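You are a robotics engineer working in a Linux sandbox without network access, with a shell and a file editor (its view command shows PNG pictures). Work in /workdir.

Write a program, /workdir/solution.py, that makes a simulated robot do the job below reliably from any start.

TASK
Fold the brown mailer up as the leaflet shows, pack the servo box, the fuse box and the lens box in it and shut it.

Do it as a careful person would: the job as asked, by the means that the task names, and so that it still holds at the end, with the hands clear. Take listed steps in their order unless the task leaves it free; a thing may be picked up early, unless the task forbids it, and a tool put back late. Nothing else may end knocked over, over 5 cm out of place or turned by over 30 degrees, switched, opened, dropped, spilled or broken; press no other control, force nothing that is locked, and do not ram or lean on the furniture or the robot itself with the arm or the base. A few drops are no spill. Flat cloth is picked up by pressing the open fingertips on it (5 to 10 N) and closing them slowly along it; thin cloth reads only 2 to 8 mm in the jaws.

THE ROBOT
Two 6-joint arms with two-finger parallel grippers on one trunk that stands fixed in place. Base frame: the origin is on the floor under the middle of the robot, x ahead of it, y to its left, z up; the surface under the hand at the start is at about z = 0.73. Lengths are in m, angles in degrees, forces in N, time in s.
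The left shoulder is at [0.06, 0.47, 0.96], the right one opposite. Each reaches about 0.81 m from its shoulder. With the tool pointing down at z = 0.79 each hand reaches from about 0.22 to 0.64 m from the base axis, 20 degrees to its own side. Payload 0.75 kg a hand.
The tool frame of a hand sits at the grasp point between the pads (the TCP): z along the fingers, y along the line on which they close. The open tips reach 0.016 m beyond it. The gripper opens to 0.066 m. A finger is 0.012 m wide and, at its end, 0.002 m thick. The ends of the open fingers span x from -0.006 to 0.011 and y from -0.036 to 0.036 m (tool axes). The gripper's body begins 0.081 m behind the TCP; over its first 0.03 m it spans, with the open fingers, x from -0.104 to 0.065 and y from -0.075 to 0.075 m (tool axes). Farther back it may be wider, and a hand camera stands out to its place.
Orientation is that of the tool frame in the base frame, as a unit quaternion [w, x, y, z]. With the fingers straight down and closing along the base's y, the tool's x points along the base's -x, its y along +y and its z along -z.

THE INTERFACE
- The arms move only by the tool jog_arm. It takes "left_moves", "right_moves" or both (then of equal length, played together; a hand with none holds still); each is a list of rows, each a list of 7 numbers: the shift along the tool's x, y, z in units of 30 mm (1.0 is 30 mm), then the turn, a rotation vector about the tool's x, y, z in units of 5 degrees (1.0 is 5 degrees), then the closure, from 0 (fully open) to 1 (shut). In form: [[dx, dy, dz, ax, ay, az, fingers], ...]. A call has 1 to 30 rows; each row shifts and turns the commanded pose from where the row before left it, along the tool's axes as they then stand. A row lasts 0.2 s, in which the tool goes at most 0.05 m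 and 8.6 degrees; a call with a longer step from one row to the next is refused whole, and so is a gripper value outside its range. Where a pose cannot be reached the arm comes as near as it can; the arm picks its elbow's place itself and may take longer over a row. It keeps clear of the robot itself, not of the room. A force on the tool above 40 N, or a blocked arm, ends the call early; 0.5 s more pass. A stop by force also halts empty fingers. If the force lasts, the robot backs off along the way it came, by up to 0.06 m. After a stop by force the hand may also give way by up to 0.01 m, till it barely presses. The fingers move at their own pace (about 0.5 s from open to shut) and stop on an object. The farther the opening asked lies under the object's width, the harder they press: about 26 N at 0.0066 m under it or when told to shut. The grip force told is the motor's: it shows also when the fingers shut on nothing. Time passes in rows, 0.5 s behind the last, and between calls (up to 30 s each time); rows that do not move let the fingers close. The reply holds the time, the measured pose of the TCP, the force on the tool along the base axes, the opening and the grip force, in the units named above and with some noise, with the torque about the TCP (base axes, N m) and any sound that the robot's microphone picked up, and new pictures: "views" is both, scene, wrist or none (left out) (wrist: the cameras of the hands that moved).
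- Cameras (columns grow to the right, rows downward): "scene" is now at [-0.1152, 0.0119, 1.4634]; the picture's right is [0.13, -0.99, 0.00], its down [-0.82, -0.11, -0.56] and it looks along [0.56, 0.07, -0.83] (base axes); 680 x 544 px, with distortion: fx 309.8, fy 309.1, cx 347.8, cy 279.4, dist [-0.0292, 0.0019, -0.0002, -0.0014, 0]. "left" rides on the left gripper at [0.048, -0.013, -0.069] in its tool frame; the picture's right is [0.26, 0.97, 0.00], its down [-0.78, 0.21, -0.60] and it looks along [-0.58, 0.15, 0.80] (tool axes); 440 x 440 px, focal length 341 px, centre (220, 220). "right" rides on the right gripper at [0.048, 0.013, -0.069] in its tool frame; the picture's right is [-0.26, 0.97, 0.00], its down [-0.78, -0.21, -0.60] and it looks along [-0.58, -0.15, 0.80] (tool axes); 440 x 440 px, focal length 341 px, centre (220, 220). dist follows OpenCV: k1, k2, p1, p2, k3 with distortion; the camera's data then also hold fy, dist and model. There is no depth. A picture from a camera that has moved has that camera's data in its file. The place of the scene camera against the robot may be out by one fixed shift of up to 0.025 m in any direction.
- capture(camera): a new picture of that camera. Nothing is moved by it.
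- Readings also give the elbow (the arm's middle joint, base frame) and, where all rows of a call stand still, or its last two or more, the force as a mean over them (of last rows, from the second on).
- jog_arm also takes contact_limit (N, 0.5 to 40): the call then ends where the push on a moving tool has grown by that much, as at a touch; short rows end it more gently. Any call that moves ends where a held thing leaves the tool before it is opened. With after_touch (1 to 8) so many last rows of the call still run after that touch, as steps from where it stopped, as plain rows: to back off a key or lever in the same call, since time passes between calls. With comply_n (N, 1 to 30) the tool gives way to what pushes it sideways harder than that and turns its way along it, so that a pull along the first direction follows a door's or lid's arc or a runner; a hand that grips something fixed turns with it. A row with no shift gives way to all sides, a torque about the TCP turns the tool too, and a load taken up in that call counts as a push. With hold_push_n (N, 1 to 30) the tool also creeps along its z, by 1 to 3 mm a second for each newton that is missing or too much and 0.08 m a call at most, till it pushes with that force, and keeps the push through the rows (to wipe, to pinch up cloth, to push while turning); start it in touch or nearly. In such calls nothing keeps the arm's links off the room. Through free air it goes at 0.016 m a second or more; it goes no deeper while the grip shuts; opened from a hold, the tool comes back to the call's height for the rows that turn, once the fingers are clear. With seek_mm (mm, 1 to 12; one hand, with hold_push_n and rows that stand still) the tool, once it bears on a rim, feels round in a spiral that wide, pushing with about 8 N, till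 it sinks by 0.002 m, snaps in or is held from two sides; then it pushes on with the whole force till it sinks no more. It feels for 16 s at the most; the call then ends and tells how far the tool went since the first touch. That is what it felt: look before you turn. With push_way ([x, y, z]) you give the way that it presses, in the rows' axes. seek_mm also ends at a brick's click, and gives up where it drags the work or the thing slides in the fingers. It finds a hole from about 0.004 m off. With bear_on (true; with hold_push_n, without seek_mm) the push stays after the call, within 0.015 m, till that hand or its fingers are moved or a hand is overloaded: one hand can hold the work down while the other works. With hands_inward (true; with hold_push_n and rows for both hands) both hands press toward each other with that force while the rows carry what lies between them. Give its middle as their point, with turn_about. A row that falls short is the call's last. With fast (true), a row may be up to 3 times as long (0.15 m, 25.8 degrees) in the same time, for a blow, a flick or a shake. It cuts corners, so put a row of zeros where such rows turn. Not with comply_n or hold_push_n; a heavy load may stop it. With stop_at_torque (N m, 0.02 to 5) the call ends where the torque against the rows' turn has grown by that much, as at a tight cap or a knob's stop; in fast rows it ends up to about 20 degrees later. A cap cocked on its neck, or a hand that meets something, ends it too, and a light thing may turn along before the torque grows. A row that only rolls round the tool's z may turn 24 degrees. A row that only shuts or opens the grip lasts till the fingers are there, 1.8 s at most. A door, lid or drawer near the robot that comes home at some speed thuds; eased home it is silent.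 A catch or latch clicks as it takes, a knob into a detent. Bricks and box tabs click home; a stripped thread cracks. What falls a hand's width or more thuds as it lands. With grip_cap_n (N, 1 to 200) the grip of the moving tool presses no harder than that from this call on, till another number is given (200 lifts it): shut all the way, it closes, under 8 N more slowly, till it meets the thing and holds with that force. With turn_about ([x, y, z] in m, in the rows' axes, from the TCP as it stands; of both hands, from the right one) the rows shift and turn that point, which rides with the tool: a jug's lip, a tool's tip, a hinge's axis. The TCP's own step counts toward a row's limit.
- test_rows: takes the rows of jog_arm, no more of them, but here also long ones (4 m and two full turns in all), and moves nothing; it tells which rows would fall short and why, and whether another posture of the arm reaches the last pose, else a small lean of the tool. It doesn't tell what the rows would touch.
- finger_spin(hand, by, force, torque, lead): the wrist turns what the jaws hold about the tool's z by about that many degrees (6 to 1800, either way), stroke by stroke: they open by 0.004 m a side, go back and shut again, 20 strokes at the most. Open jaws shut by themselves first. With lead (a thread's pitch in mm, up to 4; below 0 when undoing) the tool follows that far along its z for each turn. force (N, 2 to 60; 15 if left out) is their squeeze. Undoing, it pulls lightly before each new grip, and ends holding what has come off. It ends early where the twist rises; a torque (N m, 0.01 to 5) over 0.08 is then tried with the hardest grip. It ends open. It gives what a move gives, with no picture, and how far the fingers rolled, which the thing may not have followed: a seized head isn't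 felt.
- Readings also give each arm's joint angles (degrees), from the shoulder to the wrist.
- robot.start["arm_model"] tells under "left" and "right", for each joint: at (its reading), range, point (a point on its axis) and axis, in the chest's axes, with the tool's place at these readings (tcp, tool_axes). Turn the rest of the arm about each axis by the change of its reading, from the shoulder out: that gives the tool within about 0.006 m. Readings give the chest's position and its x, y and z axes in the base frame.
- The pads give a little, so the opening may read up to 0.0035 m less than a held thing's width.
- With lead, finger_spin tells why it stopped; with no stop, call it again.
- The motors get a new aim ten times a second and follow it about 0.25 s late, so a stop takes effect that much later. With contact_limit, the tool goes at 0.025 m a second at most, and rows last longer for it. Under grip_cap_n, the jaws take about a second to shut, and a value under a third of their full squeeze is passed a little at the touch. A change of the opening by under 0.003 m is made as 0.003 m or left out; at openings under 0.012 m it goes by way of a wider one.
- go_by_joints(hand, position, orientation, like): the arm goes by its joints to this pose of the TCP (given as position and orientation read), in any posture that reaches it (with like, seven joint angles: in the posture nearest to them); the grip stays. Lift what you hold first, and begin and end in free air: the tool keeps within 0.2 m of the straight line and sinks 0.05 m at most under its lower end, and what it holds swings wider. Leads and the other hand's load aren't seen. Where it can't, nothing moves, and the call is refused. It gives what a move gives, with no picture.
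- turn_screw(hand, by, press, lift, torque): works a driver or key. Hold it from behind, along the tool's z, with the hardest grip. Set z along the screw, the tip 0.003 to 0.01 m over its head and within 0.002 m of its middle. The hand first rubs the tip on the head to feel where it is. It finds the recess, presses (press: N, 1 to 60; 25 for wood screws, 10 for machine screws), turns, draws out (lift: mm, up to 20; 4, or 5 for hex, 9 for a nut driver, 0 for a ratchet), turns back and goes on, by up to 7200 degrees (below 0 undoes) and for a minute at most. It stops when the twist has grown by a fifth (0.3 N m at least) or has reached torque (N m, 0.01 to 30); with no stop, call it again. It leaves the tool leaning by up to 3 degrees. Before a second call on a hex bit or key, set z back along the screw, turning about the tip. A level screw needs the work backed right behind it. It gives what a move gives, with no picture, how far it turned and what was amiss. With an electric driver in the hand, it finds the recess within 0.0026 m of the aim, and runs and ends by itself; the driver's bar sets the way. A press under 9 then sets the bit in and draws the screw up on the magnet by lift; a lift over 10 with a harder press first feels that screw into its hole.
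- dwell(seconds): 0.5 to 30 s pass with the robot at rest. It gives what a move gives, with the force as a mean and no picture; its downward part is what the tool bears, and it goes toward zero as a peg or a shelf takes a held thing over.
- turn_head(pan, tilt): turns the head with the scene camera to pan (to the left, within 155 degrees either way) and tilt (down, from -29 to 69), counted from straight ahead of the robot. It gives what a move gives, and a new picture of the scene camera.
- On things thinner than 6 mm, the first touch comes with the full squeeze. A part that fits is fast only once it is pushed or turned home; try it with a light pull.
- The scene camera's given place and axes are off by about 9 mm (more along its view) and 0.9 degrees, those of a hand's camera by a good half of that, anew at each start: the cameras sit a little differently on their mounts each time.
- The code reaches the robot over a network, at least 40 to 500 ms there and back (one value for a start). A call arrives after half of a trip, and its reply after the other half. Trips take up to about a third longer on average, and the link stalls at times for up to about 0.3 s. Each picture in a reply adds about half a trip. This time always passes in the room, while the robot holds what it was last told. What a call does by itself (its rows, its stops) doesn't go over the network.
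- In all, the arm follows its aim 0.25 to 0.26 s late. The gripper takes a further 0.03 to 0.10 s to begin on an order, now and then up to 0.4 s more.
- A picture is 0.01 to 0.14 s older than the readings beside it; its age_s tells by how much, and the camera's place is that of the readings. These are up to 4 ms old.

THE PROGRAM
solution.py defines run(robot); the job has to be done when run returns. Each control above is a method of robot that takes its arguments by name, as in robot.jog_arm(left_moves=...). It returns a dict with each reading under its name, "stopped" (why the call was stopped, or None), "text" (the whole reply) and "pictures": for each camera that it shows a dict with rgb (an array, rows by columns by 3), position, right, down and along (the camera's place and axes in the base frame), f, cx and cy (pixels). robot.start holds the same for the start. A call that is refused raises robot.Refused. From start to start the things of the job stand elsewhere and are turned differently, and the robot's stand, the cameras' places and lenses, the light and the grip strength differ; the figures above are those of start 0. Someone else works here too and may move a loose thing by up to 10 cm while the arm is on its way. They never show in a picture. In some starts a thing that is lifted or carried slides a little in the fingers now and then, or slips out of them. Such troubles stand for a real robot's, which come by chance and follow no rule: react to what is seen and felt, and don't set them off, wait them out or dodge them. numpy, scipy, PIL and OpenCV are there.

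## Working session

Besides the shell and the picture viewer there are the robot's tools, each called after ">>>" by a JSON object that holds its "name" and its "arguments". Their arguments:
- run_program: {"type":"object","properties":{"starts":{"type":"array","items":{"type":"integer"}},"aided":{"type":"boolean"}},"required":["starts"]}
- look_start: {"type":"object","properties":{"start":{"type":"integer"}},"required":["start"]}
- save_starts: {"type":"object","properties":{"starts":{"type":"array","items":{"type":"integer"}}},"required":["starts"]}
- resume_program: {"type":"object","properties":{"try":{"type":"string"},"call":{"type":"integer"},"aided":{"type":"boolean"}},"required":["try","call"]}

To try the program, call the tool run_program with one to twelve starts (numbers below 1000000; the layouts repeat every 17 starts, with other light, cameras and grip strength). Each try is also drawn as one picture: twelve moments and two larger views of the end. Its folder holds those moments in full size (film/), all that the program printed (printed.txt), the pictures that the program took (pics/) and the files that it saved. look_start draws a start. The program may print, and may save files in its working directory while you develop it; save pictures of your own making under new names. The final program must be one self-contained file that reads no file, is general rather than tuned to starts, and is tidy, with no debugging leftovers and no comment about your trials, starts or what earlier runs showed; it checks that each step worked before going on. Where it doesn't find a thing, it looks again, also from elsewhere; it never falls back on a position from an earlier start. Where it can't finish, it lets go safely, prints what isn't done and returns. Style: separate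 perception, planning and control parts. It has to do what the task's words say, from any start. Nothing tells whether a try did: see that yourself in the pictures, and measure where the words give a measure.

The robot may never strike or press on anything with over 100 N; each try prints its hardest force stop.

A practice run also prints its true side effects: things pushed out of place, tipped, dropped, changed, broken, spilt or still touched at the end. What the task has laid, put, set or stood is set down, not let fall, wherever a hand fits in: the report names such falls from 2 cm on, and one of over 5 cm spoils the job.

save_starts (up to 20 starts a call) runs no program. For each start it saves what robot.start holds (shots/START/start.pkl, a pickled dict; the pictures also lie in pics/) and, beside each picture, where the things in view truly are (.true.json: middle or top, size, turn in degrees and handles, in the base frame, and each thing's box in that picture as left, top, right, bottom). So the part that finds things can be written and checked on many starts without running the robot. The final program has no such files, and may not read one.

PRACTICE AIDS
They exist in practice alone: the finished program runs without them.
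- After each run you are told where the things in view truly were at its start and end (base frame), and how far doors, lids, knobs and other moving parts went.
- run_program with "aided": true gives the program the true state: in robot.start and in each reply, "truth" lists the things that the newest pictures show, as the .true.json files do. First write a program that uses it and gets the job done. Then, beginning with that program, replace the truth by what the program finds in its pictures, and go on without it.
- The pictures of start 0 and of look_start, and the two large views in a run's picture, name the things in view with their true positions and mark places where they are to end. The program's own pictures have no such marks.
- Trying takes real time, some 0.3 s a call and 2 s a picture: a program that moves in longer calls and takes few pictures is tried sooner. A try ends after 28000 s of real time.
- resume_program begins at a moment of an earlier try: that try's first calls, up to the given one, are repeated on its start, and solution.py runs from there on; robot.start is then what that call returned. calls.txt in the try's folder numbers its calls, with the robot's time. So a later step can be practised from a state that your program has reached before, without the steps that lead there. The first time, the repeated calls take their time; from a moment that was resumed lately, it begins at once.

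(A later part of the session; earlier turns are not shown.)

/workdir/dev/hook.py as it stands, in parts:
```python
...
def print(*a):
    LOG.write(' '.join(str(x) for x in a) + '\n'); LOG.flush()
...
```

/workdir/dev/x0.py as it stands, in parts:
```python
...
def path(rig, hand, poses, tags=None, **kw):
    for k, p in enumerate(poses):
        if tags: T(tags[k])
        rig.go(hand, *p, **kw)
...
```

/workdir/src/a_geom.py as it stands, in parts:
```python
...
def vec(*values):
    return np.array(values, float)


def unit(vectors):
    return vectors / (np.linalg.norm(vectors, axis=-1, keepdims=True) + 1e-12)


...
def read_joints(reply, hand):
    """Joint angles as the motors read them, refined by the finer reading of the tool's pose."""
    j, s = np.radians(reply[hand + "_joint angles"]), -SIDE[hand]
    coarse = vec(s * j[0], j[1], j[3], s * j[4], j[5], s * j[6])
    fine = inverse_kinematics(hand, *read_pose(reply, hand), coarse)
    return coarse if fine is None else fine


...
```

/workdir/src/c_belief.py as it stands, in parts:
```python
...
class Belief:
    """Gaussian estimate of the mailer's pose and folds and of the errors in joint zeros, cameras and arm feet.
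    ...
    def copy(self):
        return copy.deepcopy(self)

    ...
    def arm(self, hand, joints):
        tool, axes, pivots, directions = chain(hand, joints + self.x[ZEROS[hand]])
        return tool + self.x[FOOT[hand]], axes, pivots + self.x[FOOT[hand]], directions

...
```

```bash
cd /workdir; cat dev/lib.py | head -40; cat > dev/lg.py <<'EOF'
import sys; sys.path.insert(0,'/workdir/dev')
from lib import *
import glob
def load(run): return pickle.load(open(sorted(glob.glob(f'/workdir/runs/{run}*'))[0]+'/log.pkl','rb'))
def belief_at(e):
    b=Belief(); b.x=e['x'].copy(); return b
def measured(e,h): 
    b=belief_at(e); return b.arm(h,read_joints(e['reply'],h))[:2]
EOF
cat > /tmp/a.py <<'EOF'
from lg import *
for run,h,rng in (('078_start7','left',list(range(95,106))+list(range(116,126))+list(range(137,147))+list(range(164,174))),('078_start4','right',list(range(258,266))+list(range(302,310)))):
  L=load(run)
  for e in L:
    if e['n'] in rng and e['name']=='jog_arm':
        p,a=measured(e,h); y=a[:,1]
        print(e['n'],e['tag'][-12:],(1000*p).round(),'yaw %.1f tilt %.2f lean %.0f'%(np.degrees(np.arctan2(y[1],y[0])),np.degrees(np.arcsin(y[2])),np.degrees(np.arccos(-a[2,2]))), 'M',e['truth']['brown mailer']['yaw']+90)
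EOF
PYTHONPATH=dev python3 /tmp/a.py
```

```text
import glob,pickle,sys,time,json
def load(extra=()):
    ns={}
    for f in sorted(glob.glob('/workdir/src/[a-y]_*.py'))+list(extra): exec(compile(open(f).read(),f,'exec'),ns)
    return ns
globals().update({k:v for k,v in load().items() if not k.startswith('__')})
np.set_printoptions(precision=3,suppress=True,linewidth=200)
def solve(hand,pose,near=None):
    s=SIDE[hand]
    if near is None:
        near=np.radians([-s*55,0,90,0,60,0]); q=inverse_kinematics(hand,pose.position,pose.axes,near)
        if q is None: return None
        if q[4]<0: q=q+[0,0,0,np.pi,0,np.pi]; q[4]*=-1
        q[3]=wrap(q[3]); q[5]=wrap(q[5]); return q
    return inverse_kinematics(hand,pose.position,pose.axes,near)
def mk(x=0.385,y=0.0,yaw=0,**f):
    b=Belief(); b.x[:3]=x,y,np.radians(yaw)
    for n,a in f.items():
        for m in HINGES:
            if ''.join(w[0] for w in m.split())==n: b.x[FOLD[m]]=np.radians(a)
    return b
def gaps(b,pose,folds=None,touch=(),other=None,tipfree=0.0):
    fr=b.frames(folds); F=finger_cloud(pose); B=body_cloud(pose); tipp=pose.position+pose.axes@TIP
    Fs=F[(tipp-F)@pose.axes[:,2]>=tipfree-1e-9][::3]; out={}
    for n in PANELS:
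        out[n]=panel_gap(fr,n,B if n in touch else np.vstack([B,Fs]))
    out['table']=B[:,2].min()-TABLE
    out['plate']=np.hypot(np.maximum(B[:,0]-0.18,0),np.maximum(B[:,2]-0.83,0)).min()
    if other is not None: out['hand']=cKDTree(np.vstack([body_cloud(other),finger_cloud(other)[::8]])).query(np.vstack([B,F[::8]]),distance_upper_bound=0.06)[0].min()
    return out
def worst(g,n=3): return ' '.join(f'{k}={1000*v:.0f}' for k,v in sorted(g.items(),key=lambda kv:kv[1])[:n])Traceback (most recent call last):
  File "/tmp/a.py", line 1, in <module>
    from lg import *
  File "/workdir/dev/lg.py", line 2, in <module>
    from lib import *
  File "/workdir/dev/lib.py", line 6, in <module>
    globals().update({k:v for k,v in load().items() if not k.startswith('__')})
                                     ~~~~^^
  File "/workdir/dev/lib.py", line 4, in load
    for f in sorted(glob.glob('/workdir/src/[a-y]_*.py'))+list(extra): exec(compile(open(f).read(),f,'exec'),ns)
                                                                       ~~~~^^^^^^^^^^^^^^^^^^^^^^^^^^^^^^^^^^^^^
  File "/workdir/src/a_geom.py", line 8, in <module>
    import cv2
ModuleNotFoundError: No module named 'cv2'
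```

```bash
cd /workdir/dev; sed -i 's/^def load(run)/def logs(run)/' lg.py; sed -i 's/L=load(run)/L=logs(run)/; 1i import sys; sys.path.insert(0,"/workdir/dev")' /tmp/a.py; python3 /tmp/a.py
```

```text
95 _on/approach [375. -10. 760.] yaw -153.5 tilt -0.25 lean 25 M 26.0
96 bear_on/land [375. -13. 752.] yaw -153.5 tilt -0.24 lean 25 M 26.0
97 ear_on/press [373. -11. 748.] yaw -153.3 tilt -0.18 lean 24 M 27.0
98 ear_on/press [372.  -9. 748.] yaw -153.3 tilt -0.10 lean 24 M 27.0
99 ow/tow/press [372.  -9. 748.] yaw -153.5 tilt 0.09 lean 24 M 26.0
100 ow/tow/press [372.  -9. 748.] yaw -153.4 tilt -0.01 lean 24 M 26.0
101 tow/tow [363.   3. 748.] yaw 179.7 tilt 0.88 lean 24 M 24.0
102 tow/tow [364.  -3. 748.] yaw 179.6 tilt 0.74 lean 24 M 24.0
103 tow/tow [364.  -5. 748.] yaw 179.4 tilt 0.68 lean 24 M 24.0
104 tow/tow [361.  -1. 748.] yaw 179.6 tilt 0.12 lean 24 M 24.0
105 ow/tow/press [361.  -1. 748.] yaw 179.5 tilt 0.03 lean 24 M 24.0
116 _on/approach [364. -16. 758.] yaw -155.5 tilt 0.17 lean 25 M 24.0
117 bear_on/land [366. -18. 751.] yaw -155.6 tilt 0.12 lean 25 M 24.0
118 ear_on/press [365. -17. 748.] yaw -155.6 tilt -0.21 lean 25 M 24.0
119 ear_on/press [364. -16. 748.] yaw -155.7 tilt -0.15 lean 24 M 24.0
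120 ow/tow/press [364. -15. 748.] yaw -155.7 tilt -0.13 lean 24 M 24.0
121 ow/tow/press [364. -15. 748.] yaw -155.8 tilt 0.20 lean 24 M 24.0
122 tow/tow [367.   2. 748.] yaw -179.9 tilt 0.47 lean 24 M 23.0
123 tow/tow [370.  -2. 748.] yaw -179.7 tilt 0.45 lean 24 M 23.0
124 tow/tow [371.  -4. 748.] yaw -179.3 tilt 0.18 lean 24 M 23.0
125 tow/tow [368.  -2. 749.] yaw -179.8 tilt -0.03 lean 25 M 23.0
137 _on/approach [364. -11. 760.] yaw -157.1 tilt 0.12 lean 25 M 23.0
138 bear_on/land [363.  -9. 750.] yaw -157.2 tilt -0.24 lean 25 M 23.0
139 ear_on/press [361.  -8. 748.] yaw -157.2 tilt -0.11 lean 25 M 23.0
140 ear_on/press [361.  -6. 748.] yaw -157.5 tilt -0.06 lean 24 M 22.0
141 ow/tow/press [359.  -5. 748.] yaw -157.4 tilt 0.00 lean 24 M 22.0
142 ow/tow/press [360.  -6. 749.] yaw -157.4 tilt 0.13 lean 24 M 22.0
143 tow/tow [372.   4. 748.] yaw -178.9 tilt 0.03 lean 25 M 20.0
144 tow/tow [373.   3. 748.] yaw -178.8 tilt -0.08 lean 24 M 20.0
145 tow/tow [373.   1. 748.] yaw -177.9 tilt -0.40 lean 24 M 21.0
146 tow/tow [368.   2. 748.] yaw -179.7 tilt 0.02 lean 25 M 21.0
164 _on/approach [359.   1. 759.] yaw -158.6 tilt -0.17 lean 25 M 21.0
165 bear_on/land [360.  -3. 750.] yaw -158.6 tilt -0.27 lean 25 M 21.0
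166 ear_on/press [359.  -2. 748.] yaw -159.0 tilt -0.17 lean 25 M 21.0
167 ear_on/press [359.  -2. 748.] yaw -159.0 tilt -0.17 lean 25 M 21.0
168 ow/tow/press [358.  -1. 748.] yaw -159.2 tilt 0.04 lean 24 M 21.0
169 ow/tow/press [358.  -1. 749.] yaw -159.3 tilt 0.19 lean 24 M 21.0
170 tow/tow [365.  -5. 748.] yaw -179.2 tilt -0.19 lean 25 M 19.0
171 tow/tow [365.  -6. 748.] yaw -179.7 tilt -0.04 lean 25 M 19.0
172 tow/tow [366.  -7. 748.] yaw -179.6 tilt -0.20 lean 25 M 19.0
173 tow/tow [365.  -6. 748.] yaw -179.8 tilt -0.05 lean 25 M 19.0
258 _on/approach [ 273. -162.  760.] yaw 2.4 tilt 0.14 lean 32 M 2.0
259 bear_on/land [ 274. -161.  751.] yaw 2.0 tilt 0.09 lean 32 M 2.0
260 ear_on/press [ 273. -163.  748.] yaw 2.7 tilt 0.25 lean 31 M 2.0
261 ear_on/press [ 273. -163.  747.] yaw 2.4 tilt 0.55 lean 31 M 2.0
262 ow/tow/press [ 273. -163.  747.] yaw 2.4 tilt 0.47 lean 31 M 2.0
263 ow/tow/press [ 273. -163.  748.] yaw 2.4 tilt 0.30 lean 31 M 2.0
264 lace/tow/tow [ 372. -170.  745.] yaw 0.6 tilt -0.58 lean 31 M 3.0
265 lace/tow/tow [ 383. -167.  745.] yaw 0.1 tilt -0.09 lean 31 M 3.0
302 _on/approach [ 273. -171.  758.] yaw 2.7 tilt 0.12 lean 32 M 3.0
303 bear_on/land [ 275. -168.  749.] yaw 2.4 tilt -0.08 lean 32 M 3.0
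304 ear_on/press [ 274. -169.  748.] yaw 2.3 tilt 0.19 lean 31 M 3.0
305 ear_on/press [ 274. -169.  748.] yaw 2.3 tilt 0.43 lean 31 M 3.0
306 ow/tow/press [ 274. -169.  748.] yaw 2.5 tilt 0.54 lean 31 M 3.0
307 ow/tow/press [ 274. -168.  748.] yaw 3.1 tilt 0.75 lean 31 M 3.0
308 lace/tow/tow [ 378. -162.  748.] yaw 0.2 tilt 0.16 lean 32 M 2.0
309 lace/tow/tow [ 380. -162.  748.] yaw 0.3 tilt 0.15 lean 32 M 2.0
```

```bash
cd /workdir/dev; cat > /tmp/a.py <<'EOF'
import sys; sys.path.insert(0,"/workdir/dev")
from lg import *
for run,h,rng in (('078_start7','left',list(range(95,106))+list(range(164,174))),('078_start4','right',list(range(258,266))+list(range(302,314))),('078_start4','left',list(range(59,71)))):
  L=logs(run)
  for e in L:
    if e['n'] in rng and e['name']=='jog_arm':
        p,a=measured(e,h); y=a[:,1]; r=e['reply']; F=vec(*r[h+'_contact_force']); T=vec(*r[h+'_wrist_torque']); ax=unit(np.cross(y,Z))
        print(e['n'],e['tag'][-12:],'tilt %.2f'%(np.degrees(np.arcsin(y[2]))),F.round(1),'Ttilt %.2f Tz %.2f'%(T@ax,T[2]), 'M',e['truth']['brown mailer']['yaw']+90)
EOF
python3 /tmp/a.py; cd /workdir/runs/078_start7; ls pics | tail -30 | grep png | tr '\n' ' '; ls film
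```

```text
95 _on/approach tilt -0.25 [-3.8  6.8  2.2] Ttilt 0.04 Tz -0.04 M 26.0
96 bear_on/land tilt -0.24 [-3.1  6.9  2.1] Ttilt -0.01 Tz -0.04 M 26.0
97 ear_on/press tilt -0.18 [ 1.4 -1.1  7.2] Ttilt 0.13 Tz 0.03 M 27.0
98 ear_on/press tilt -0.10 [ 3.8 -4.9 18.5] Ttilt -0.01 Tz 0.11 M 27.0
99 ow/tow/press tilt 0.09 [ 5.4 -7.8  4.1] Ttilt -0.07 Tz 0.05 M 26.0
100 ow/tow/press tilt -0.01 [ 1.5 -1.4  1.9] Ttilt 0.02 Tz 0.09 M 26.0
101 tow/tow tilt 0.88 [-3.6  8.2 15.8] Ttilt -0.51 Tz 0.23 M 24.0
102 tow/tow tilt 0.74 [-3.  11.3 14.9] Ttilt -0.48 Tz 0.18 M 24.0
103 tow/tow tilt 0.68 [-3.5  9.9 14.4] Ttilt -0.48 Tz 0.19 M 24.0
104 tow/tow tilt 0.12 [ 5.2 -7.8  2.1] Ttilt -0.08 Tz -0.04 M 24.0
105 ow/tow/press tilt 0.03 [-0.2 -1.4 13.9] Ttilt -0.12 Tz 0.00 M 24.0
164 _on/approach tilt -0.17 [-4.   6.5  3. ] Ttilt 0.06 Tz -0.04 M 21.0
165 bear_on/land tilt -0.27 [-4.3  6.1  3.3] Ttilt 0.04 Tz 0.01 M 21.0
166 ear_on/press tilt -0.17 [ 0.4  1.4 10.4] Ttilt 0.01 Tz 0.08 M 21.0
167 ear_on/press tilt -0.17 [ 6.7 -8.9 18.2] Ttilt 0.01 Tz 0.07 M 21.0
168 ow/tow/press tilt 0.04 [ 1.9 -1.3  8.1] Ttilt -0.05 Tz -0.02 M 21.0
169 ow/tow/press tilt 0.19 [ 1.1 -1.3  3.4] Ttilt -0.14 Tz 0.02 M 21.0
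170 tow/tow tilt -0.19 [-6.4  6.7 10.6] Ttilt 0.04 Tz 0.16 M 19.0
171 tow/tow tilt -0.04 [-5.5  9.1 12.1] Ttilt -0.05 Tz 0.04 M 19.0
172 tow/tow tilt -0.20 [-2.7  7.2 12.5] Ttilt 0.32 Tz -0.33 M 19.0
173 tow/tow tilt -0.05 [ 5.3 -8.1  7.2] Ttilt -0.06 Tz 0.14 M 19.0
258 _on/approach tilt 0.14 [-2.  -4.3  3.4] Ttilt -0.08 Tz 0.06 M 2.0
259 bear_on/land tilt 0.09 [-1.3 -2.7  4.4] Ttilt -0.04 Tz 0.07 M 2.0
260 ear_on/press tilt 0.25 [2.  3.1 6. ] Ttilt -0.07 Tz -0.06 M 2.0
261 ear_on/press tilt 0.55 [ 1.2  3.1 19.9] Ttilt -0.74 Tz 0.24 M 2.0
262 ow/tow/press tilt 0.47 [-0.5  1.3  6. ] Ttilt -0.10 Tz -0.09 M 2.0
263 ow/tow/press tilt 0.30 [-2.3 -0.3 -0.4] Ttilt 0.06 Tz 0.00 M 2.0
264 lace/tow/tow tilt -0.58 [-16.8  -9.8  17. ] Ttilt 0.45 Tz -0.22 M 3.0
265 lace/tow/tow tilt -0.09 [-13.2  -9.5  13.2] Ttilt 0.35 Tz -0.18 M 3.0
302 _on/approach tilt 0.12 [-2.3 -2.9  3.8] Ttilt 0.05 Tz -0.04 M 3.0
303 bear_on/land tilt -0.08 [-2.2 -3.   4.5] Ttilt -0.06 Tz 0.00 M 3.0
304 ear_on/press tilt 0.19 [2.5 3.  8.6] Ttilt -0.28 Tz 0.07 M 3.0
305 ear_on/press tilt 0.43 [ 1.8  0.8 23.8] Ttilt -0.95 Tz 0.01 M 3.0
306 ow/tow/press tilt 0.54 [0.  0.4 7.8] Ttilt -0.48 Tz -0.06 M 3.0
307 ow/tow/press tilt 0.75 [ 1.1 -0.1  1.5] Ttilt 0.02 Tz -0.04 M 3.0
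308 lace/tow/tow tilt 0.16 [-9.2 -1.6 13. ] Ttilt -0.21 Tz -0.02 M 2.0
309 lace/tow/tow tilt 0.15 [-10.3  -2.1  12.1] Ttilt -0.22 Tz -0.02 M 2.0
310 lace/tow/tow tilt 0.15 [-6.7  0.1 11.2] Ttilt -0.30 Tz 0.08 M 2.0
311 lace/tow/tow tilt 0.09 [6.9 3.9 4.6] Ttilt -0.22 Tz 0.02 M 2.0
312 ow/tow/press tilt 0.14 [ 3.7  3.6 13.7] Ttilt -0.49 Tz -0.13 M 2.0
313 ow/tow/press tilt 0.20 [ 4.   3.3 19. ] Ttilt -0.75 Tz -0.08 M 2.0
59 _on/approach tilt 0.17 [-4.9  4.1  2.2] Ttilt 0.02 Tz 0.00 M 1.0
60 bear_on/land tilt 0.16 [-4.2  3.6  3.5] Ttilt 0.08 Tz 0.01 M 1.0
61 ear_on/press tilt 0.08 [ 1.2 -2.9  7.5] Ttilt -0.07 Tz 0.07 M 0.0
62 ear_on/press tilt -0.00 [ 5.5 -7.2 18.1] Ttilt 0.21 Tz 0.02 M 0.0
63 ow/tow/press tilt 0.08 [ 0.8 -1.3  4.5] Ttilt -0.12 Tz 0.22 M 0.0
64 ow/tow/press tilt 0.07 [-0.8 -1.1 -0.1] Ttilt -0.15 Tz 0.03 M 0.0
65 tow/tow tilt 0.29 [-2.4  7.9 10.7] Ttilt -0.21 Tz 0.07 M 0.0
66 tow/tow tilt 0.29 [-0.7  8.2 10.5] Ttilt -0.23 Tz 0.08 M 0.0
67 tow/tow tilt 0.33 [-4.6 10.1 12.1] Ttilt -0.33 Tz 0.16 M 0.0
68 tow/tow tilt 0.20 [ 4.1 -6.3  0.9] Ttilt 0.04 Tz 0.02 M 0.0
69 ow/tow/press tilt 0.12 [ 0.9 -3.4 12.6] Ttilt 0.07 Tz 0.03 M 0.0
70 ow/tow/press tilt 0.10 [ 2.5 -6.  20. ] Ttilt -0.04 Tz 0.28 M 0.0
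156_scene.png 158_scene.png 159_left.png 173_scene.png 174_left.png 177_scene.png 178_scene.png 180_right.png 182_left.png 187_scene.png 188_left.png 202_scene.png 203_left.png 206_scene.png 207_scene.png 00_0s.png
01_28s.png
02_52s.png
03_79s.png
04_103s.png
05_154s.png
06_181s.png
07_224s.png
08_245s.png
09_271s.png
10_310s.png
11_321s.png
```

```bash
cd /workdir; dev/L 078_start0 415 660 | grep -v -E 'calibrate/travel|go_home/travel|inspect/travel|tow/|let_go' | cut -c1-165 | sed -n '1,40p;58,150p'
```

```text
#415 nip/approach/travel l:-91,-9,85 e-2,1,-2 F-4,8,2 w66.0/0 | M381,32,2 b=69 ri=15
#417 LOOK nip/approach left 1.0s dP-11.1,-16.9,-0.4 ri=11~1(15)! 
#418 nip/approach l:-87,-35,11 e-0,0,-1 F-4,5,3 w66.0/0 | M381,31,2 b=69 ri=15
#419 nip/land l:-86,-35,4 e-1,0,-0 F-3,7,3 w66.0/0 | M381,31,2 b=69 ri=15
#420 nip/press l:-89,-33,0 e-3,2,-4 F3,-4,8 w66.0/0 | M381,31,2 b=69 ri=15
#421 nip/press l:-89,-32,0 e-3,3,-4 F4,-5,14 w66.0/0 | M381,31,2 b=69 ri=15
#422 nip l:-88,-30,1 e-4,4,-3 F-1,1,18 w60.5/1 | M381,31,2 b=69 ri=15
#423 nip/grip l:-87,-31,1 e-4,4,-4 F0,-1,19 w58.9/4 | M381,31,2 b=69 ri=15
#424 nip l:-87,-31,4 e-4,4,-4 F-3,3,18 w58.1/9 | M381,31,2 f=7 b=69 ri=15
#425 nip l:-76,-29,8 e5,6,-8 F1,-2,12 w34.6/0 | M381,32,2 b=69 ri=15
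#426 nip l:-64,-26,2 e2,9,-16 F-4,5,15 w0.0/21 | M380,32,3 b=69 ri=15
#427 nip l:-63,-29,2 e-10,5,-4 F1,-1,10 w0.0/20 | M380,32,3 b=69 ri=15
#428 nip l:-86,-30,1 e0,5,-3 F6,-6,-4 w65.7/0 | M382,31,2 b=69 ri=15
#429 nip/press l:-86,-30,0 e-0,5,-4 F3,-2,8 w65.7/0 | M382,31,2 b=69 ri=15
#430 nip/press l:-87,-30,1 e-1,5,-3 F5,-5,15 w66.0/1 | M382,31,2 b=69 ri=15
#431 nip/grip l:-86,-28,0 e1,6,-4 F7,-4,17 w61.0/4 | M381,31,2 b=69 ri=15
#432 nip l:-85,-28,4 e-1,6,-3 F-3,5,21 w60.5/9 | M381,31,2 f=9 b=69 ri=15
#433 nip l:-85,-29,12 e-3,5,-5 F-4,3,22 w56.2/8 | M381,31,2 f=23 b=69 ri=15
#434 nip l:-79,-29,20 e-4,5,-5 F-9,11,26 w55.6/10 | M381,31,2 f=42 b=69 ri=15
#435 nip l:-85,-30,12 e-5,5,-3 F2,-1,8 w55.9/6 | M382,31,2 f=21 b=69 ri=15
#436 nip l:-90,-32,0 e-3,3,-4 F4,-6,-4 w65.9/0 | M382,31,2 f=18 b=69 ri=15
#438 LOOK  left 1.4s dP-11.3,-16.6,-0.1 lbe=3~2(-0)! ri=12~1(15)! 
#439 curl_front l:-83,-33,8 e0,2,2 F-1,1,-4 w65.9/0 | M382,31,2 f=18 b=69 ri=15
#440 curl_front l:-79,-34,11 e0,1,4 F-8,8,4 w66.0/0 | M384,30,1 f=18 b=69 ri=15
#441 curl_front l:-70,-32,28 e5,3,-2 F-5,-0,-6 w48.8/2 | M395,27,-2 f=36 b=69 ri=15
#442 curl_front l:-64,-31,36 e2,4,-5 F-6,2,-6 w34.5/2 | M405,24,-6,t1 f=46 b=69 ri=15
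#443 curl_front l:-40,-34,45 e6,1,2 F-9,6,3 w23.0/2 | M407,24,-7 f=76 b=69 ri=15
#444 curl_front l:-26,-33,41 e7,3,1 F-10,5,4 w23.1/2 | M407,24,-7 f=91 b=69 ri=15
#445 curl_front l:-18,-34,28 e-1,1,-2 F-10,7,7 w23.1/2 | M407,24,-7 f=105 b=69 ri=15
#446 curl_front/wait | M408,23,-7 f=108 b=69 ri=15
#447 curl_front l:-66,-35,44 e-0,0,1 F5,-8,-4 w22.4/0 | M408,23,-7 f=63 b=69 ri=15
#448 retire l:-66,-10,118 e-1,-0,0 F3,-8,-2 w22.4/0 | M408,23,-7 f=63 b=69 lw=6 ri=15
#449 measure/travel l:-75,145,113 e-1,-1,2 F6,-4,-3 w65.5/0 | M408,23,-7 f=63 b=69 li=16 ri=15
#451 LOOK measure left 4.6s dP-6.8,-15.8,-0.9 f=60~1(63)! b=72~1(69)! t=-5~4 lbe=9~3 lw=8~3 li=13~5 rfe=0~5 rw=-5~2(0)! 
== 451 t=967 STEP turn the ears in M408,23,-7 f=63 b=69 li=16 ri=15
== 451 t=967 fold the left back ear part M408,23,-7 f=63 b=69 li=16 ri=15
#452 bend/approach/travel l:86,173,81 e1,2,1 F-8,2,2 w0.0/18 | M408,23,-7 f=63 b=69 lw=6 li=16 ri=15
#454 LOOK turn_ear/bend/approach left 0.8s dP-6.6,-16.5,-0.6 b=72~1(69)! t=-5~3 lbe=7~3(-0)! li=9~2(16)! rfe=0~5 rw=-5~2(0)! 
#455 turn_ear/bend/approach l:91,129,16 e-3,-0,0 F-6,3,4 w0.0/18 | M408,23,-7 f=62 b=69 lw=6 li=16 ri=15
#456 turn_ear/bend l:30,101,37 e-3,-3,2 F7,-1,-0 w0.0/18 | M408,23,-7,t3 f=63 b=89 lbe=66 lw=6 li=16 ro=2 ri=15
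== 475 t=1056 fold the right back ear part M408,23,-7 f=51 b=62 lfe=89 lbe=85 lw=6 li=16 ri=15
== 477 t=1069 tow the mailer M407,23,-7 f=51 b=62 lfe=89 lbe=85 lw=6 li=16
#478 bear_on/approach/travel l:-16,153,109 e-15,-32,25 F7,-4,-4 w65.8/0 | M407,23,-7 f=51 b=62 lfe=89 lbe=85 lw=6 li=16
#479 bear_on/approach/travel l:-2,185,86 e-2,1,1 F4,-3,-5 w65.8/0 | M407,23,-7 f=51 b=62 lfe=89 lbe=85 lw=6 li=16
#481 LOOK anchor/bear_on/approach left 0.9s dP-9.4,-18.3,-0.3 li=13~1(16)! 
#482 anchor/bear_on/approach l:-3,153,14 e-3,0,-0 F-5,4,3 w65.8/0 | M407,23,-7 f=51 b=62 lfe=89 lbe=85 lw=6 li=16
#483 anchor/bear_on/land l:1,153,5 e-2,0,-1 F-5,2,4 w65.8/0 | M407,23,-7 f=51 b=62 lfe=89 lbe=85 lw=6 li=16
#484 anchor/bear_on/press l:1,155,2 e-1,2,-4 F3,-4,7 w65.8/0 | M407,23,-7 f=51 b=62 lfe=89 lbe=85 lw=6 li=16
#485 anchor/bear_on/press l:1,155,1 e-1,2,-4 F3,-3,18 w66.0/1 | M407,23,-7 f=51 b=62 lfe=89 lbe=85 lw=6 li=16
== 495 t=1099 tow the mailer M402,35,-5 f=51 b=62 lfe=89 lbe=85 lw=6 li=16
== 505 t=1112 tow the mailer M397,37,-3 f=51 b=63 lfe=89 lbe=85 lw=5 li=16
While trying to fold the right back ear part: could not tow the mailer.
#522 LOOK turn_ear  0.3s dP-9.0,-19.0,-0.3 
== 522 t=1141 fold the right back ear part M400,36,-4 f=52 lfe=89 li=15 ri=15
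== 522 t=1141 tow the mailer M400,36,-4 f=52 lfe=89 li=15 ri=15
#523 bear_on/approach/travel l:-2,185,84 e-2,0,-1 F-5,3,2 w65.8/0 | M400,36,-4 f=51 b=64 lfe=89 lbe=85 lw=5 li=15
#525 LOOK anchor/bear_on/approach left 0.8s dP-8.9,-18.1,-0.1 l=2~1(-0)! 
#526 anchor/bear_on/approach l:-3,152,13 e-3,-0,-1 F-5,3,3 w65.8/0 | M400,36,-4 f=51 b=64 lfe=89 lbe=85 lw=5 li=15
#527 anchor/bear_on/land l:2,154,5 e-1,0,-1 F-6,2,4 w65.8/0 | M400,36,-4 f=51 b=64 lfe=89 lbe=85 lw=5 li=15
#528 anchor/bear_on/press l:1,155,2 e-2,2,-4 F-1,-1,8 w65.8/0 | M399,37,-4 f=51 b=64 lfe=89 lbe=85 lw=5 li=15
#529 anchor/bear_on/press l:1,155,2 e-2,2,-4 F2,-1,22 w65.8/0 | M399,37,-4 f=51 b=64 lfe=89 lbe=85 lw=5 li=15
#540 bend/approach/travel r:97,-170,70 e-1,-2,-1 F-6,-4,4 w0.0/20 | M388,34,0 f=51 b=64 lfe=89 lbe=85 lw=5 li=15 ri=15
#542 LOOK turn_ear/bend/approach right 0.9s dP-8.8,-18.6,-0.4 rw=-2~2(0)! 
#543 turn_ear/bend/approach r:108,-126,7 e-0,-0,-1 F-3,-3,4 w0.0/20 | M388,34,0 f=51 b=64 lfe=89 lbe=85 li=15 ri=15
#544 turn_ear/bend r:35,-102,40 e-3,2,1 F3,1,0 w0.0/20 | M388,34,0,t3 f=51 b=87 lfe=89 lbe=85 li=15 rbe=63 ri=15
#545 turn_ear/bend r:50,-64,32 e1,-3,-2 F-5,-5,4 w0.0/20 | M389,35,0 f=52 b=62 lfe=89 lbe=85 li=15 rbe=142
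#546 turn_ear/bend/wait | M390,35,0 f=52 b=62 lfe=89 lbe=85 li=15 rbe=144
#547 turn_ear/bend r:44,-120,36 e0,-0,1 F6,4,-4 w0.0/20 | M390,35,0 f=52 b=62 lfe=89 lbe=85 li=15 rbe=86 ri=15
#548 turn_ear/bend/retire r:35,-164,96 e-1,-1,1 F5,3,-4 w0.0/20 | M390,35,0 f=52 b=62 lfe=89 lbe=85 li=15 rbe=86 ri=15
#549 turn_ear/measure/travel r:91,-89,185 e-2,0,-1 F-6,-10,-1 w66.0/0 | M389,35,0 f=51 b=62 lfe=89 lbe=85 lw=5 li=15 rbe=86
#551 LOOK turn_ear/measure right 3.6s dP-10.6,-17.7,-0.3 
== 551 t=1211 fold the right front ear part M389,35,0 f=51 b=62 lfe=89 lbe=85 lw=5 li=15 rbe=86
#552 bend/approach/travel r:-111,-149,82 e5,13,5 F4,5,-4 w0.0/18 | M389,35,0 f=51 b=62 lfe=89 lbe=85 lw=5 li=15 ri=15
#553 bend/approach/travel r:-117,-161,76 e-1,1,0 F4,5,-4 w0.0/18 | M389,35,0 f=51 b=62 lfe=89 lbe=85 lw=5 li=15 ri=15
#555 LOOK turn_ear/bend/approach right 0.8s dP-9.9,-17.8,-0.6 
#556 turn_ear/bend/approach r:-121,-129,7 e-1,-1,-1 F-2,-4,4 w0.0/18 | M389,36,0 f=51 b=62 lfe=89 lbe=85 lw=5 li=15 ri=15
#557 turn_ear/bend r:-54,-103,48 e-3,1,-0 F-5,-7,2 w0.0/18 | M390,36,0,t3 f=66 b=62 lfe=89 lbe=85 lo=2 li=15 rfe=61 rbe=86 ri=15
#558 turn_ear/bend r:-56,-85,25 e5,-24,-15 F-7,-27,8 w0.0/18 | M394,42,1,t8 f=62 b=62 lfe=89 lbe=85 lo=8 lt=-2 li=15 rfe=65 rbe=86 ri=15
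#559 turn_ear/bend/wait | M395,46,1,t8 f=62 b=62 lfe=89 lbe=85 lo=8 lt=-2 li=15 rfe=65 rbe=86 ri=15
#560 turn_ear/bend r:-55,-119,43 e1,2,-0 F5,5,-4 w0.0/18 | M396,45,1 f=63 b=62 lfe=89 lbe=85 li=15 rfe=37 rbe=86 ri=15
#561 turn_ear/bend/retire r:-53,-155,112 e-0,0,-0 F5,4,-4 w0.0/18 | M396,45,1 f=63 b=62 lfe=89 lbe=85 lw=5 li=15 rfe=37 rbe=86 ri=15
#562 turn_ear/measure/travel r:-111,-70,196 e-1,1,2 F4,6,-3 w66.0/0 | M396,45,1 f=63 b=62 lfe=89 lbe=85 lw=5 li=15 rfe=37 rbe=86
#563 turn_ear/measure/travel r:-111,-71,196 e-1,1,2 F3,5,-3 w66.0/0 | M396,45,1 f=63 b=62 lfe=89 lbe=85 lw=5 li=15 rfe=37 rbe=86
#565 LOOK turn_ear/measure right 4.7s dP-9.3,-20.2,-0.6 rfe=90~15(37)! 
#566 turn_ear/measure/travel r:-35,-72,197 e-2,-0,-2 F-6,-6,-0 w66.0/0 | M395,45,1 f=63 b=62 lfe=89 lbe=85 lw=5 li=15 rfe=37 rbe=86
#568 LOOK turn_ear/measure right 4.6s dP-9.4,-19.2,-0.5 rfe=90~15(37)! 
#569 turn_ear/measure/travel r:-33,-72,198 e1,-1,-1 F-3,-4,1 w66.0/0 | M395,45,1 f=63 b=62 lfe=89 lbe=85 lw=5 li=15 rfe=36 rbe=86
#571 LOOK turn_ear/measure right 4.3s dP-9.4,-19.2,-0.6 rfe=90~15(36)! 
== 571 t=1283 STEP fold and lock the side walls M395,45,1 f=63 b=62 lfe=89 lbe=85 lw=5 li=15 rfe=36 rbe=86
== 571 t=1283 lock the left wall M395,45,1 f=63 b=62 lfe=89 lbe=85 lw=5 li=15 rfe=36 rbe=86
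#572 hold_ears/approach/travel r:-16,-105,146 e-4,14,15 F2,2,3 w62.0/0 | M395,44,1 f=63 b=62 lfe=89 lbe=85 lw=5 li=15 rfe=36 rbe=86 ri=15
#573 hold_ears/approach/travel r:-10,-121,129 e-0,-0,-1 F1,2,3 w62.0/0 | M395,44,1 f=63 b=62 lfe=89 lbe=85 lw=5 li=15 rfe=36 rbe=86 ri=15
#575 LOOK first_wall/hold_ears/approach right 5.1s dP-7.8,-18.5,-0.5 rfe=90~15(36)! 
#576 first_wall/hold_ears/approach r:2,-75,74 e-2,-0,-0 F-4,-5,5 w62.0/0 | M395,44,1 f=63 b=62 lfe=89 lbe=85 li=15 rfe=36 rbe=86 ri=15
#577 first_wall/hold_ears/land r:5,-75,63 e-1,-1,1 F-4,-3,5 w62.0/0 | M395,44,1 f=63 b=62 lfe=89 lbe=85 li=15 rfe=36 rbe=86 ri=15
#578 first_wall/hold_ears r:-2,-74,58 e-6,0,-4 F-0,0,8 w61.7/0 | M395,44,1 f=63 b=68 lfe=89 lbe=85 li=15 rfe=36 rbe=87
#579 first_wall/hold_ears r:-4,-77,42 e-7,-2,-12 F-5,-3,4 w28.9/0 | M395,44,1 f=63 b=76 lfe=89 lbe=85 li=15 rfe=36 rbe=86 ri=15
#580 first_wall/hold_ears r:-8,-80,35 e-12,-5,-18 F-4,-2,7 w28.1/0 | M396,44,1 f=63 b=83 lfe=89 lbe=85 li=15 rfe=33 rbe=83 ri=15
#582 LOOK first_wall/hold_ears right 4.2s dP-5.2,-20.0,-0.3 f=78~6(62)! rfe=90~16(32)! rbe=84~3 
#583 approach/travel/retire l:-6,179,78 e-0,1,1 F5,-4,-5 w65.8/0 | M396,47,2 f=63 b=76 lfe=89 lbe=85 lw=5 li=15 rfe=24 rbe=82 ri=15
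#584 fold_wall/approach/travel l:-2,261,70 e-1,-15,-1 F2,-1,2 w39.8/0 | M396,47,2,t1 f=63 b=76 li=15 rfe=23 rbe=82 ri=15
#585 fold_wall/approach/travel l:-1,275,71 e-1,-1,0 F1,-1,3 w39.8/0 | M396,47,2 f=63 b=75 li=15 rfe=22 rbe=82 ri=15
#587 LOOK first_wall/fold_wall/approach left 5.0s dP-3.9,-20.3,0.3 f=83~8(63)! lfe=88~5 li=11~0(15)! rfe=90~17(22)! rbe=82~6 ri=16~5 
#588 first_wall/fold_wall/approach l:-3,234,7 e-3,-0,-1 F-3,2,4 w39.8/0 | M396,47,2 f=63 b=75 li=15 rfe=20 rbe=82 ri=15
#589 first_wall/fold_wall l:0,217,7 e0,2,-1 F-5,3,4 w39.8/0 | M397,43,2 f=62 b=75 li=16 rfe=20 rbe=82 ri=15
#590 first_wall/fold_wall l:0,212,7 e0,0,-1 F1,2,-5 w39.8/0 | M397,39,2 f=60 b=74 li=17 rfe=21 rbe=82 ri=15
#591 first_wall/fold_wall l:-2,204,22 e-2,-1,-0 F4,1,-5 w39.8/0 | M395,34,2,t1 f=59 b=73 lo=2 li=20 rfe=25 rbe=82 ri=15
#592 first_wall/fold_wall l:-2,198,11 e-2,-1,1 F-4,2,5 w39.8/0 | M395,27,2 f=59 b=73 li=20 rfe=28 rbe=82 ri=15
#593 first_wall/fold_wall l:-2,192,7 e-2,-1,0 F-5,2,4 w39.8/0 | M396,22,2 f=59 b=73 li=19 rfe=29 rbe=82 ri=15
#594 first_wall/fold_wall l:-4,181,22 e-3,-3,2 F5,-1,-6 w39.8/0 | M397,13,3,t1 f=59 b=73 lo=3 li=19 rfe=29 rbe=82 ri=15
#595 first_wall/fold_wall l:-5,169,40 e-4,-5,2 F0,2,-6 w39.8/0 | M397,2,3,t4 f=59 b=72 lo=3 li=20 rfe=29 rbe=82 ro=2 ri=15
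#596 first_wall/fold_wall l:-8,161,55 e-5,-5,1 F5,-1,-4 w39.8/0 | M395,-10,4,t6 f=59 b=72 lfe=89 lo=3 li=20 rfe=29 rbe=82 ro=2
#597 first_wall/fold_wall l:-8,148,69 e-5,-4,1 F-1,1,-5 w36.8/0 | M395,-24,3 f=59 b=72 lfe=89 li=20 rfe=29 rbe=82
#598 first_wall/fold_wall l:-2,119,82 e-5,-3,-0 F-2,3,-2 w36.8/0 | M395,-24,3 f=59 b=72 lbe=85 lw=5 li=20 rfe=29 rbe=82
#599 first_wall/fold_wall l:4,85,84 e-4,-1,-2 F-3,5,1 w33.8/0 | M395,-24,3 f=59 b=72 lfe=89 lbe=85 lw=5 li=20 rfe=29 rbe=82
#600 first_wall/fold_wall l:7,113,80 e-2,-2,0 F4,-7,-4 w33.8/0 | M395,-24,3 f=59 b=72 lfe=89 lbe=85 lw=5 li=20 rfe=29 rbe=82
#601 first_wall/fold_wall l:8,137,64 e-1,1,0 F-1,-2,2 w33.8/0 | M395,-24,3 f=59 b=72 lfe=89 lbe=85 li=20 rfe=29 rbe=82
#602 first_wall/fold_wall l:6,120,68 e-3,-3,-0 F-3,6,3 w33.8/0 | M395,-24,3 f=59 b=72 lfe=89 lbe=85 lw=5 li=20 rfe=29 rbe=82
#603 first_wall/fold_wall l:4,103,70 e-6,-5,-1 F-3,5,3 w33.8/0 | M395,-24,3 f=59 b=72 lfe=89 lbe=85 lw=5 li=20 rfe=29 rbe=82
#604 first_wall/fold_wall/draw_upright r:-11,-86,27 e-7,-10,-23 F-2,-3,4 w18.9/0 | M395,-24,3 f=59 b=72 lfe=89 lbe=85 lw=5 li=20 rfe=29 rbe=82
#607 LOOK first_wall/fold_wall/draw_upright left,right 27.2s dP-10.6,-15.9,-0.1 f=87~6(59)! t=-0~3 lfe=88~7 lw=4~4 lo=91~1(-0)! lt=7~8(1)! li=34~9(20)! rfe=90~18(29)
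#608 first_wall/fold_wall/draw_upright r:1,-21,22 e-5,-11,-23 F-5,-3,3 w7.5/0 | M395,-24,3 f=59 b=72 lfe=89 lbe=85 lw=5 li=20 rfe=29
#611 LOOK first_wall/fold_wall/draw_upright left,right 22.4s dP-10.8,-15.9,-0.1 f=87~4(59)! lfe=88~7 lo=91~1(-0)! lt=7~8(1)! li=34~9(20)! rfe=90~18(29)! rbe=82~8 
   near r:rfe=4
#612 first_wall/fold_wall/draw_upright r:1,-21,18 e-5,-11,-23 F-4,-4,2 w0.0/21 | M395,-24,3 f=59 b=72 lfe=89 lbe=85 lw=5 li=20 rfe=29
#615 LOOK first_wall/fold_wall/draw_upright left,right 22.0s dP-10.7,-15.9,-0.1 f=87~4(59)! lfe=88~7 lo=91~1(-0)! lt=6~8(1)! li=34~9(20)! rfe=90~18(29)! rbe=82~8 
   near r:rfe=3
#616 first_wall/fold_wall/draw_upright r:0,-20,14 e-6,-11,-23 F-6,-3,3 w0.0/20 | M395,-24,3 f=59 b=72 lfe=89 lbe=85 lw=5 li=20 rfe=29
#619 LOOK first_wall/fold_wall/draw_upright left,right 22.0s dP-10.7,-15.8,-0.1 f=87~4(59)! lfe=88~7 lo=91~1(-0)! lt=7~8(1)! li=34~10(20)! rfe=90~18(29)! rbe=82~8 
#620 first_wall/fold_wall l:1,101,64 e-8,-3,-6 F-3,6,2 w33.8/0 | M395,-24,3 f=59 b=72 lfe=89 lbe=85 lw=5 li=20 rfe=29
#621 first_wall/fold_wall l:1,105,55 e-8,5,-13 F-2,7,2 w33.8/0 | M395,-24,3 f=59 b=72 lfe=89 lbe=85 lw=5 li=20 rfe=29
#622 first_wall/fold_wall l:4,108,53 e-5,11,-13 F-4,7,2 w33.8/0 | M395,-24,3 f=59 b=72 lfe=89 lbe=85 lw=5 li=20 rfe=29
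#623 first_wall/fold_wall l:8,110,52 e-1,15,-11 F-4,6,2 w33.8/0 | M395,-24,3 f=59 b=72 lfe=89 lbe=85 lw=5 li=20 rfe=29
```

```bash
cd /workdir; cat dev/fitlib.py dev/ed.py; head -12 runs/078_start0/calls.txt | cut -c1-150; tail -3 runs/078_start0/calls.txt | cut -c1-150
```

```text
import sys; sys.path.insert(0,'/workdir/dev')
from lib import *
TRUE_NAME = {'front': 'front wall', 'back': 'back wall', 'lid': 'lid', 'tuck': 'tuck flap'}
for _s in SIDE:
    TRUE_NAME.update({_s + ' front ear': _s + ' front ear', _s + ' back ear': _s + ' back ear', _s + ' wing': _s + ' lid wing',
                      _s + ' outer': _s + ' outer wall', _s + ' top': _s + ' wall top', _s + ' inner': _s + ' inner wall'})
def short(n): return ''.join(w[0] for w in n.split())
def captures(r): return [e for e in pickle.load(open(sorted(glob.glob(f'/workdir/runs/{r}*'))[0]+'/log.pkl','rb')) if e['name']=='capture']
def view_of(e): return View(list(e['reply']['pictures'])[0],e['reply'])
def true_belief(e):
    b=Belief(); b.x=e['x'].copy(); b.cov=e['cov'].copy(); T=e['truth']
    for n,t in TRUE_NAME.items():
        if t in T: b.reset(FOLD[n],np.radians(T[t]['now']),1e-4)
    m=T['brown mailer']; b.reset(POSE,vec(*m['centre'][:2],np.radians(m['yaw']+90)),1e-4); return b
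def overlay(b,v,scale=1.5,crop=None):
    e=visible_edges(b,v); im=cv2.resize(v.rgb,None,fx=scale,fy=scale,interpolation=cv2.INTER_CUBIC)
    m=cv2.resize(robot_mask(b,v),None,fx=scale,fy=scale)>0; im[m]=im[m]*0.7+vec(0,0,40)
    for p,o in zip(e.pixels,e.outline):
        a,c=((p[[0,-1]]+0.5)*scale-0.5)*16
        cv2.line(im,tuple(a.astype(int)),tuple(c.astype(int)),(255,0,0) if o else (0,255,0),1,cv2.LINE_AA,4)
    if v.name=='scene':
        c=(b.camera(v).project(b.point(30,0,60))*scale).astype(int); h=330; im=np.pad(im,((h,h),(h,h),(0,0)))[c[1]:c[1]+2*h,c[0]:c[0]+2*h]
    return im
def save(ims,cols=3,path='/tmp/m.png'):
    ims=list(ims)+[np.zeros_like(ims[0])]*(-len(ims)%cols)
    cv2.imwrite(path,np.vstack([np.hstack(ims[i:i+cols]) for i in range(0,len(ims),cols)])[:,:,::-1])
def true_pose(T):
    m=T['brown mailer']; src=[vec(0,0)]; dst=[vec(*m['centre'][:2])]
    piv={'front wall':(-56.5,0),'back wall':(56.5,0),'left outer wall':(0,93),'right outer wall':(0,-93)}
    if abs(T.get('back wall',{}).get('now',0))<1: piv.update({'left inner wall':(0,159),'right inner wall':(0,-159),'left wall top':(0,152.3),'right wall top':(0,-152.3),'lid':(115.8,0),'tuck flap':(225.5,0)})
    for n,p in piv.items():
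        if n in T: src.append(vec(*p)*MM); dst.append(vec(*T[n]['pivot'][:2]))
    src,dst=np.array(src),np.array(dst); a,c=src-src.mean(0),dst-dst.mean(0); y0=np.radians(m['yaw']+90)
    yaw=np.arctan2((a[:,0]*c[:,1]-a[:,1]*c[:,0]).sum()+0.004*np.sin(y0),(a*c).sum()+0.004*np.cos(y0))
    return vec(*(dst.mean(0)-turn(Z,yaw)[:2,:2]@src.mean(0)),yaw)
def sub(path,*pairs):
    path='/workdir/src/'+path if '/' not in path else path
    s=open(path).read()
    for a,b in zip(pairs[::2],pairs[1::2]):
        assert s.count(a)==1,(path,s.count(a),a[:80])
        s=s.replace(a,b)
    open(path,'w').write(s)
def between(path,start,end,text):
    path='/workdir/src/'+path if '/' not in path else path
    s=open(path).read(); assert s.count(start)==1,(path,s.count(start),start); a=s.index(start); b=s.index(end,a+1) if end else len(s)
    open(path,'w').write(s[:a]+text+s[b:])
1 1.5 s go_by_joints
2 4.5 s go_by_joints
3 4.9 s capture
4 9.0 s jog_arm
5 9.4 s capture
6 10.0 s capture
7 14.2 s jog_arm
8 14.6 s capture
9 15.2 s capture
10 21.1 s jog_arm
11 21.5 s capture
12 22.2 s capture
1033 2693.1 s capture
1034 2693.7 s capture
1035 2705.2 s turn_head
```

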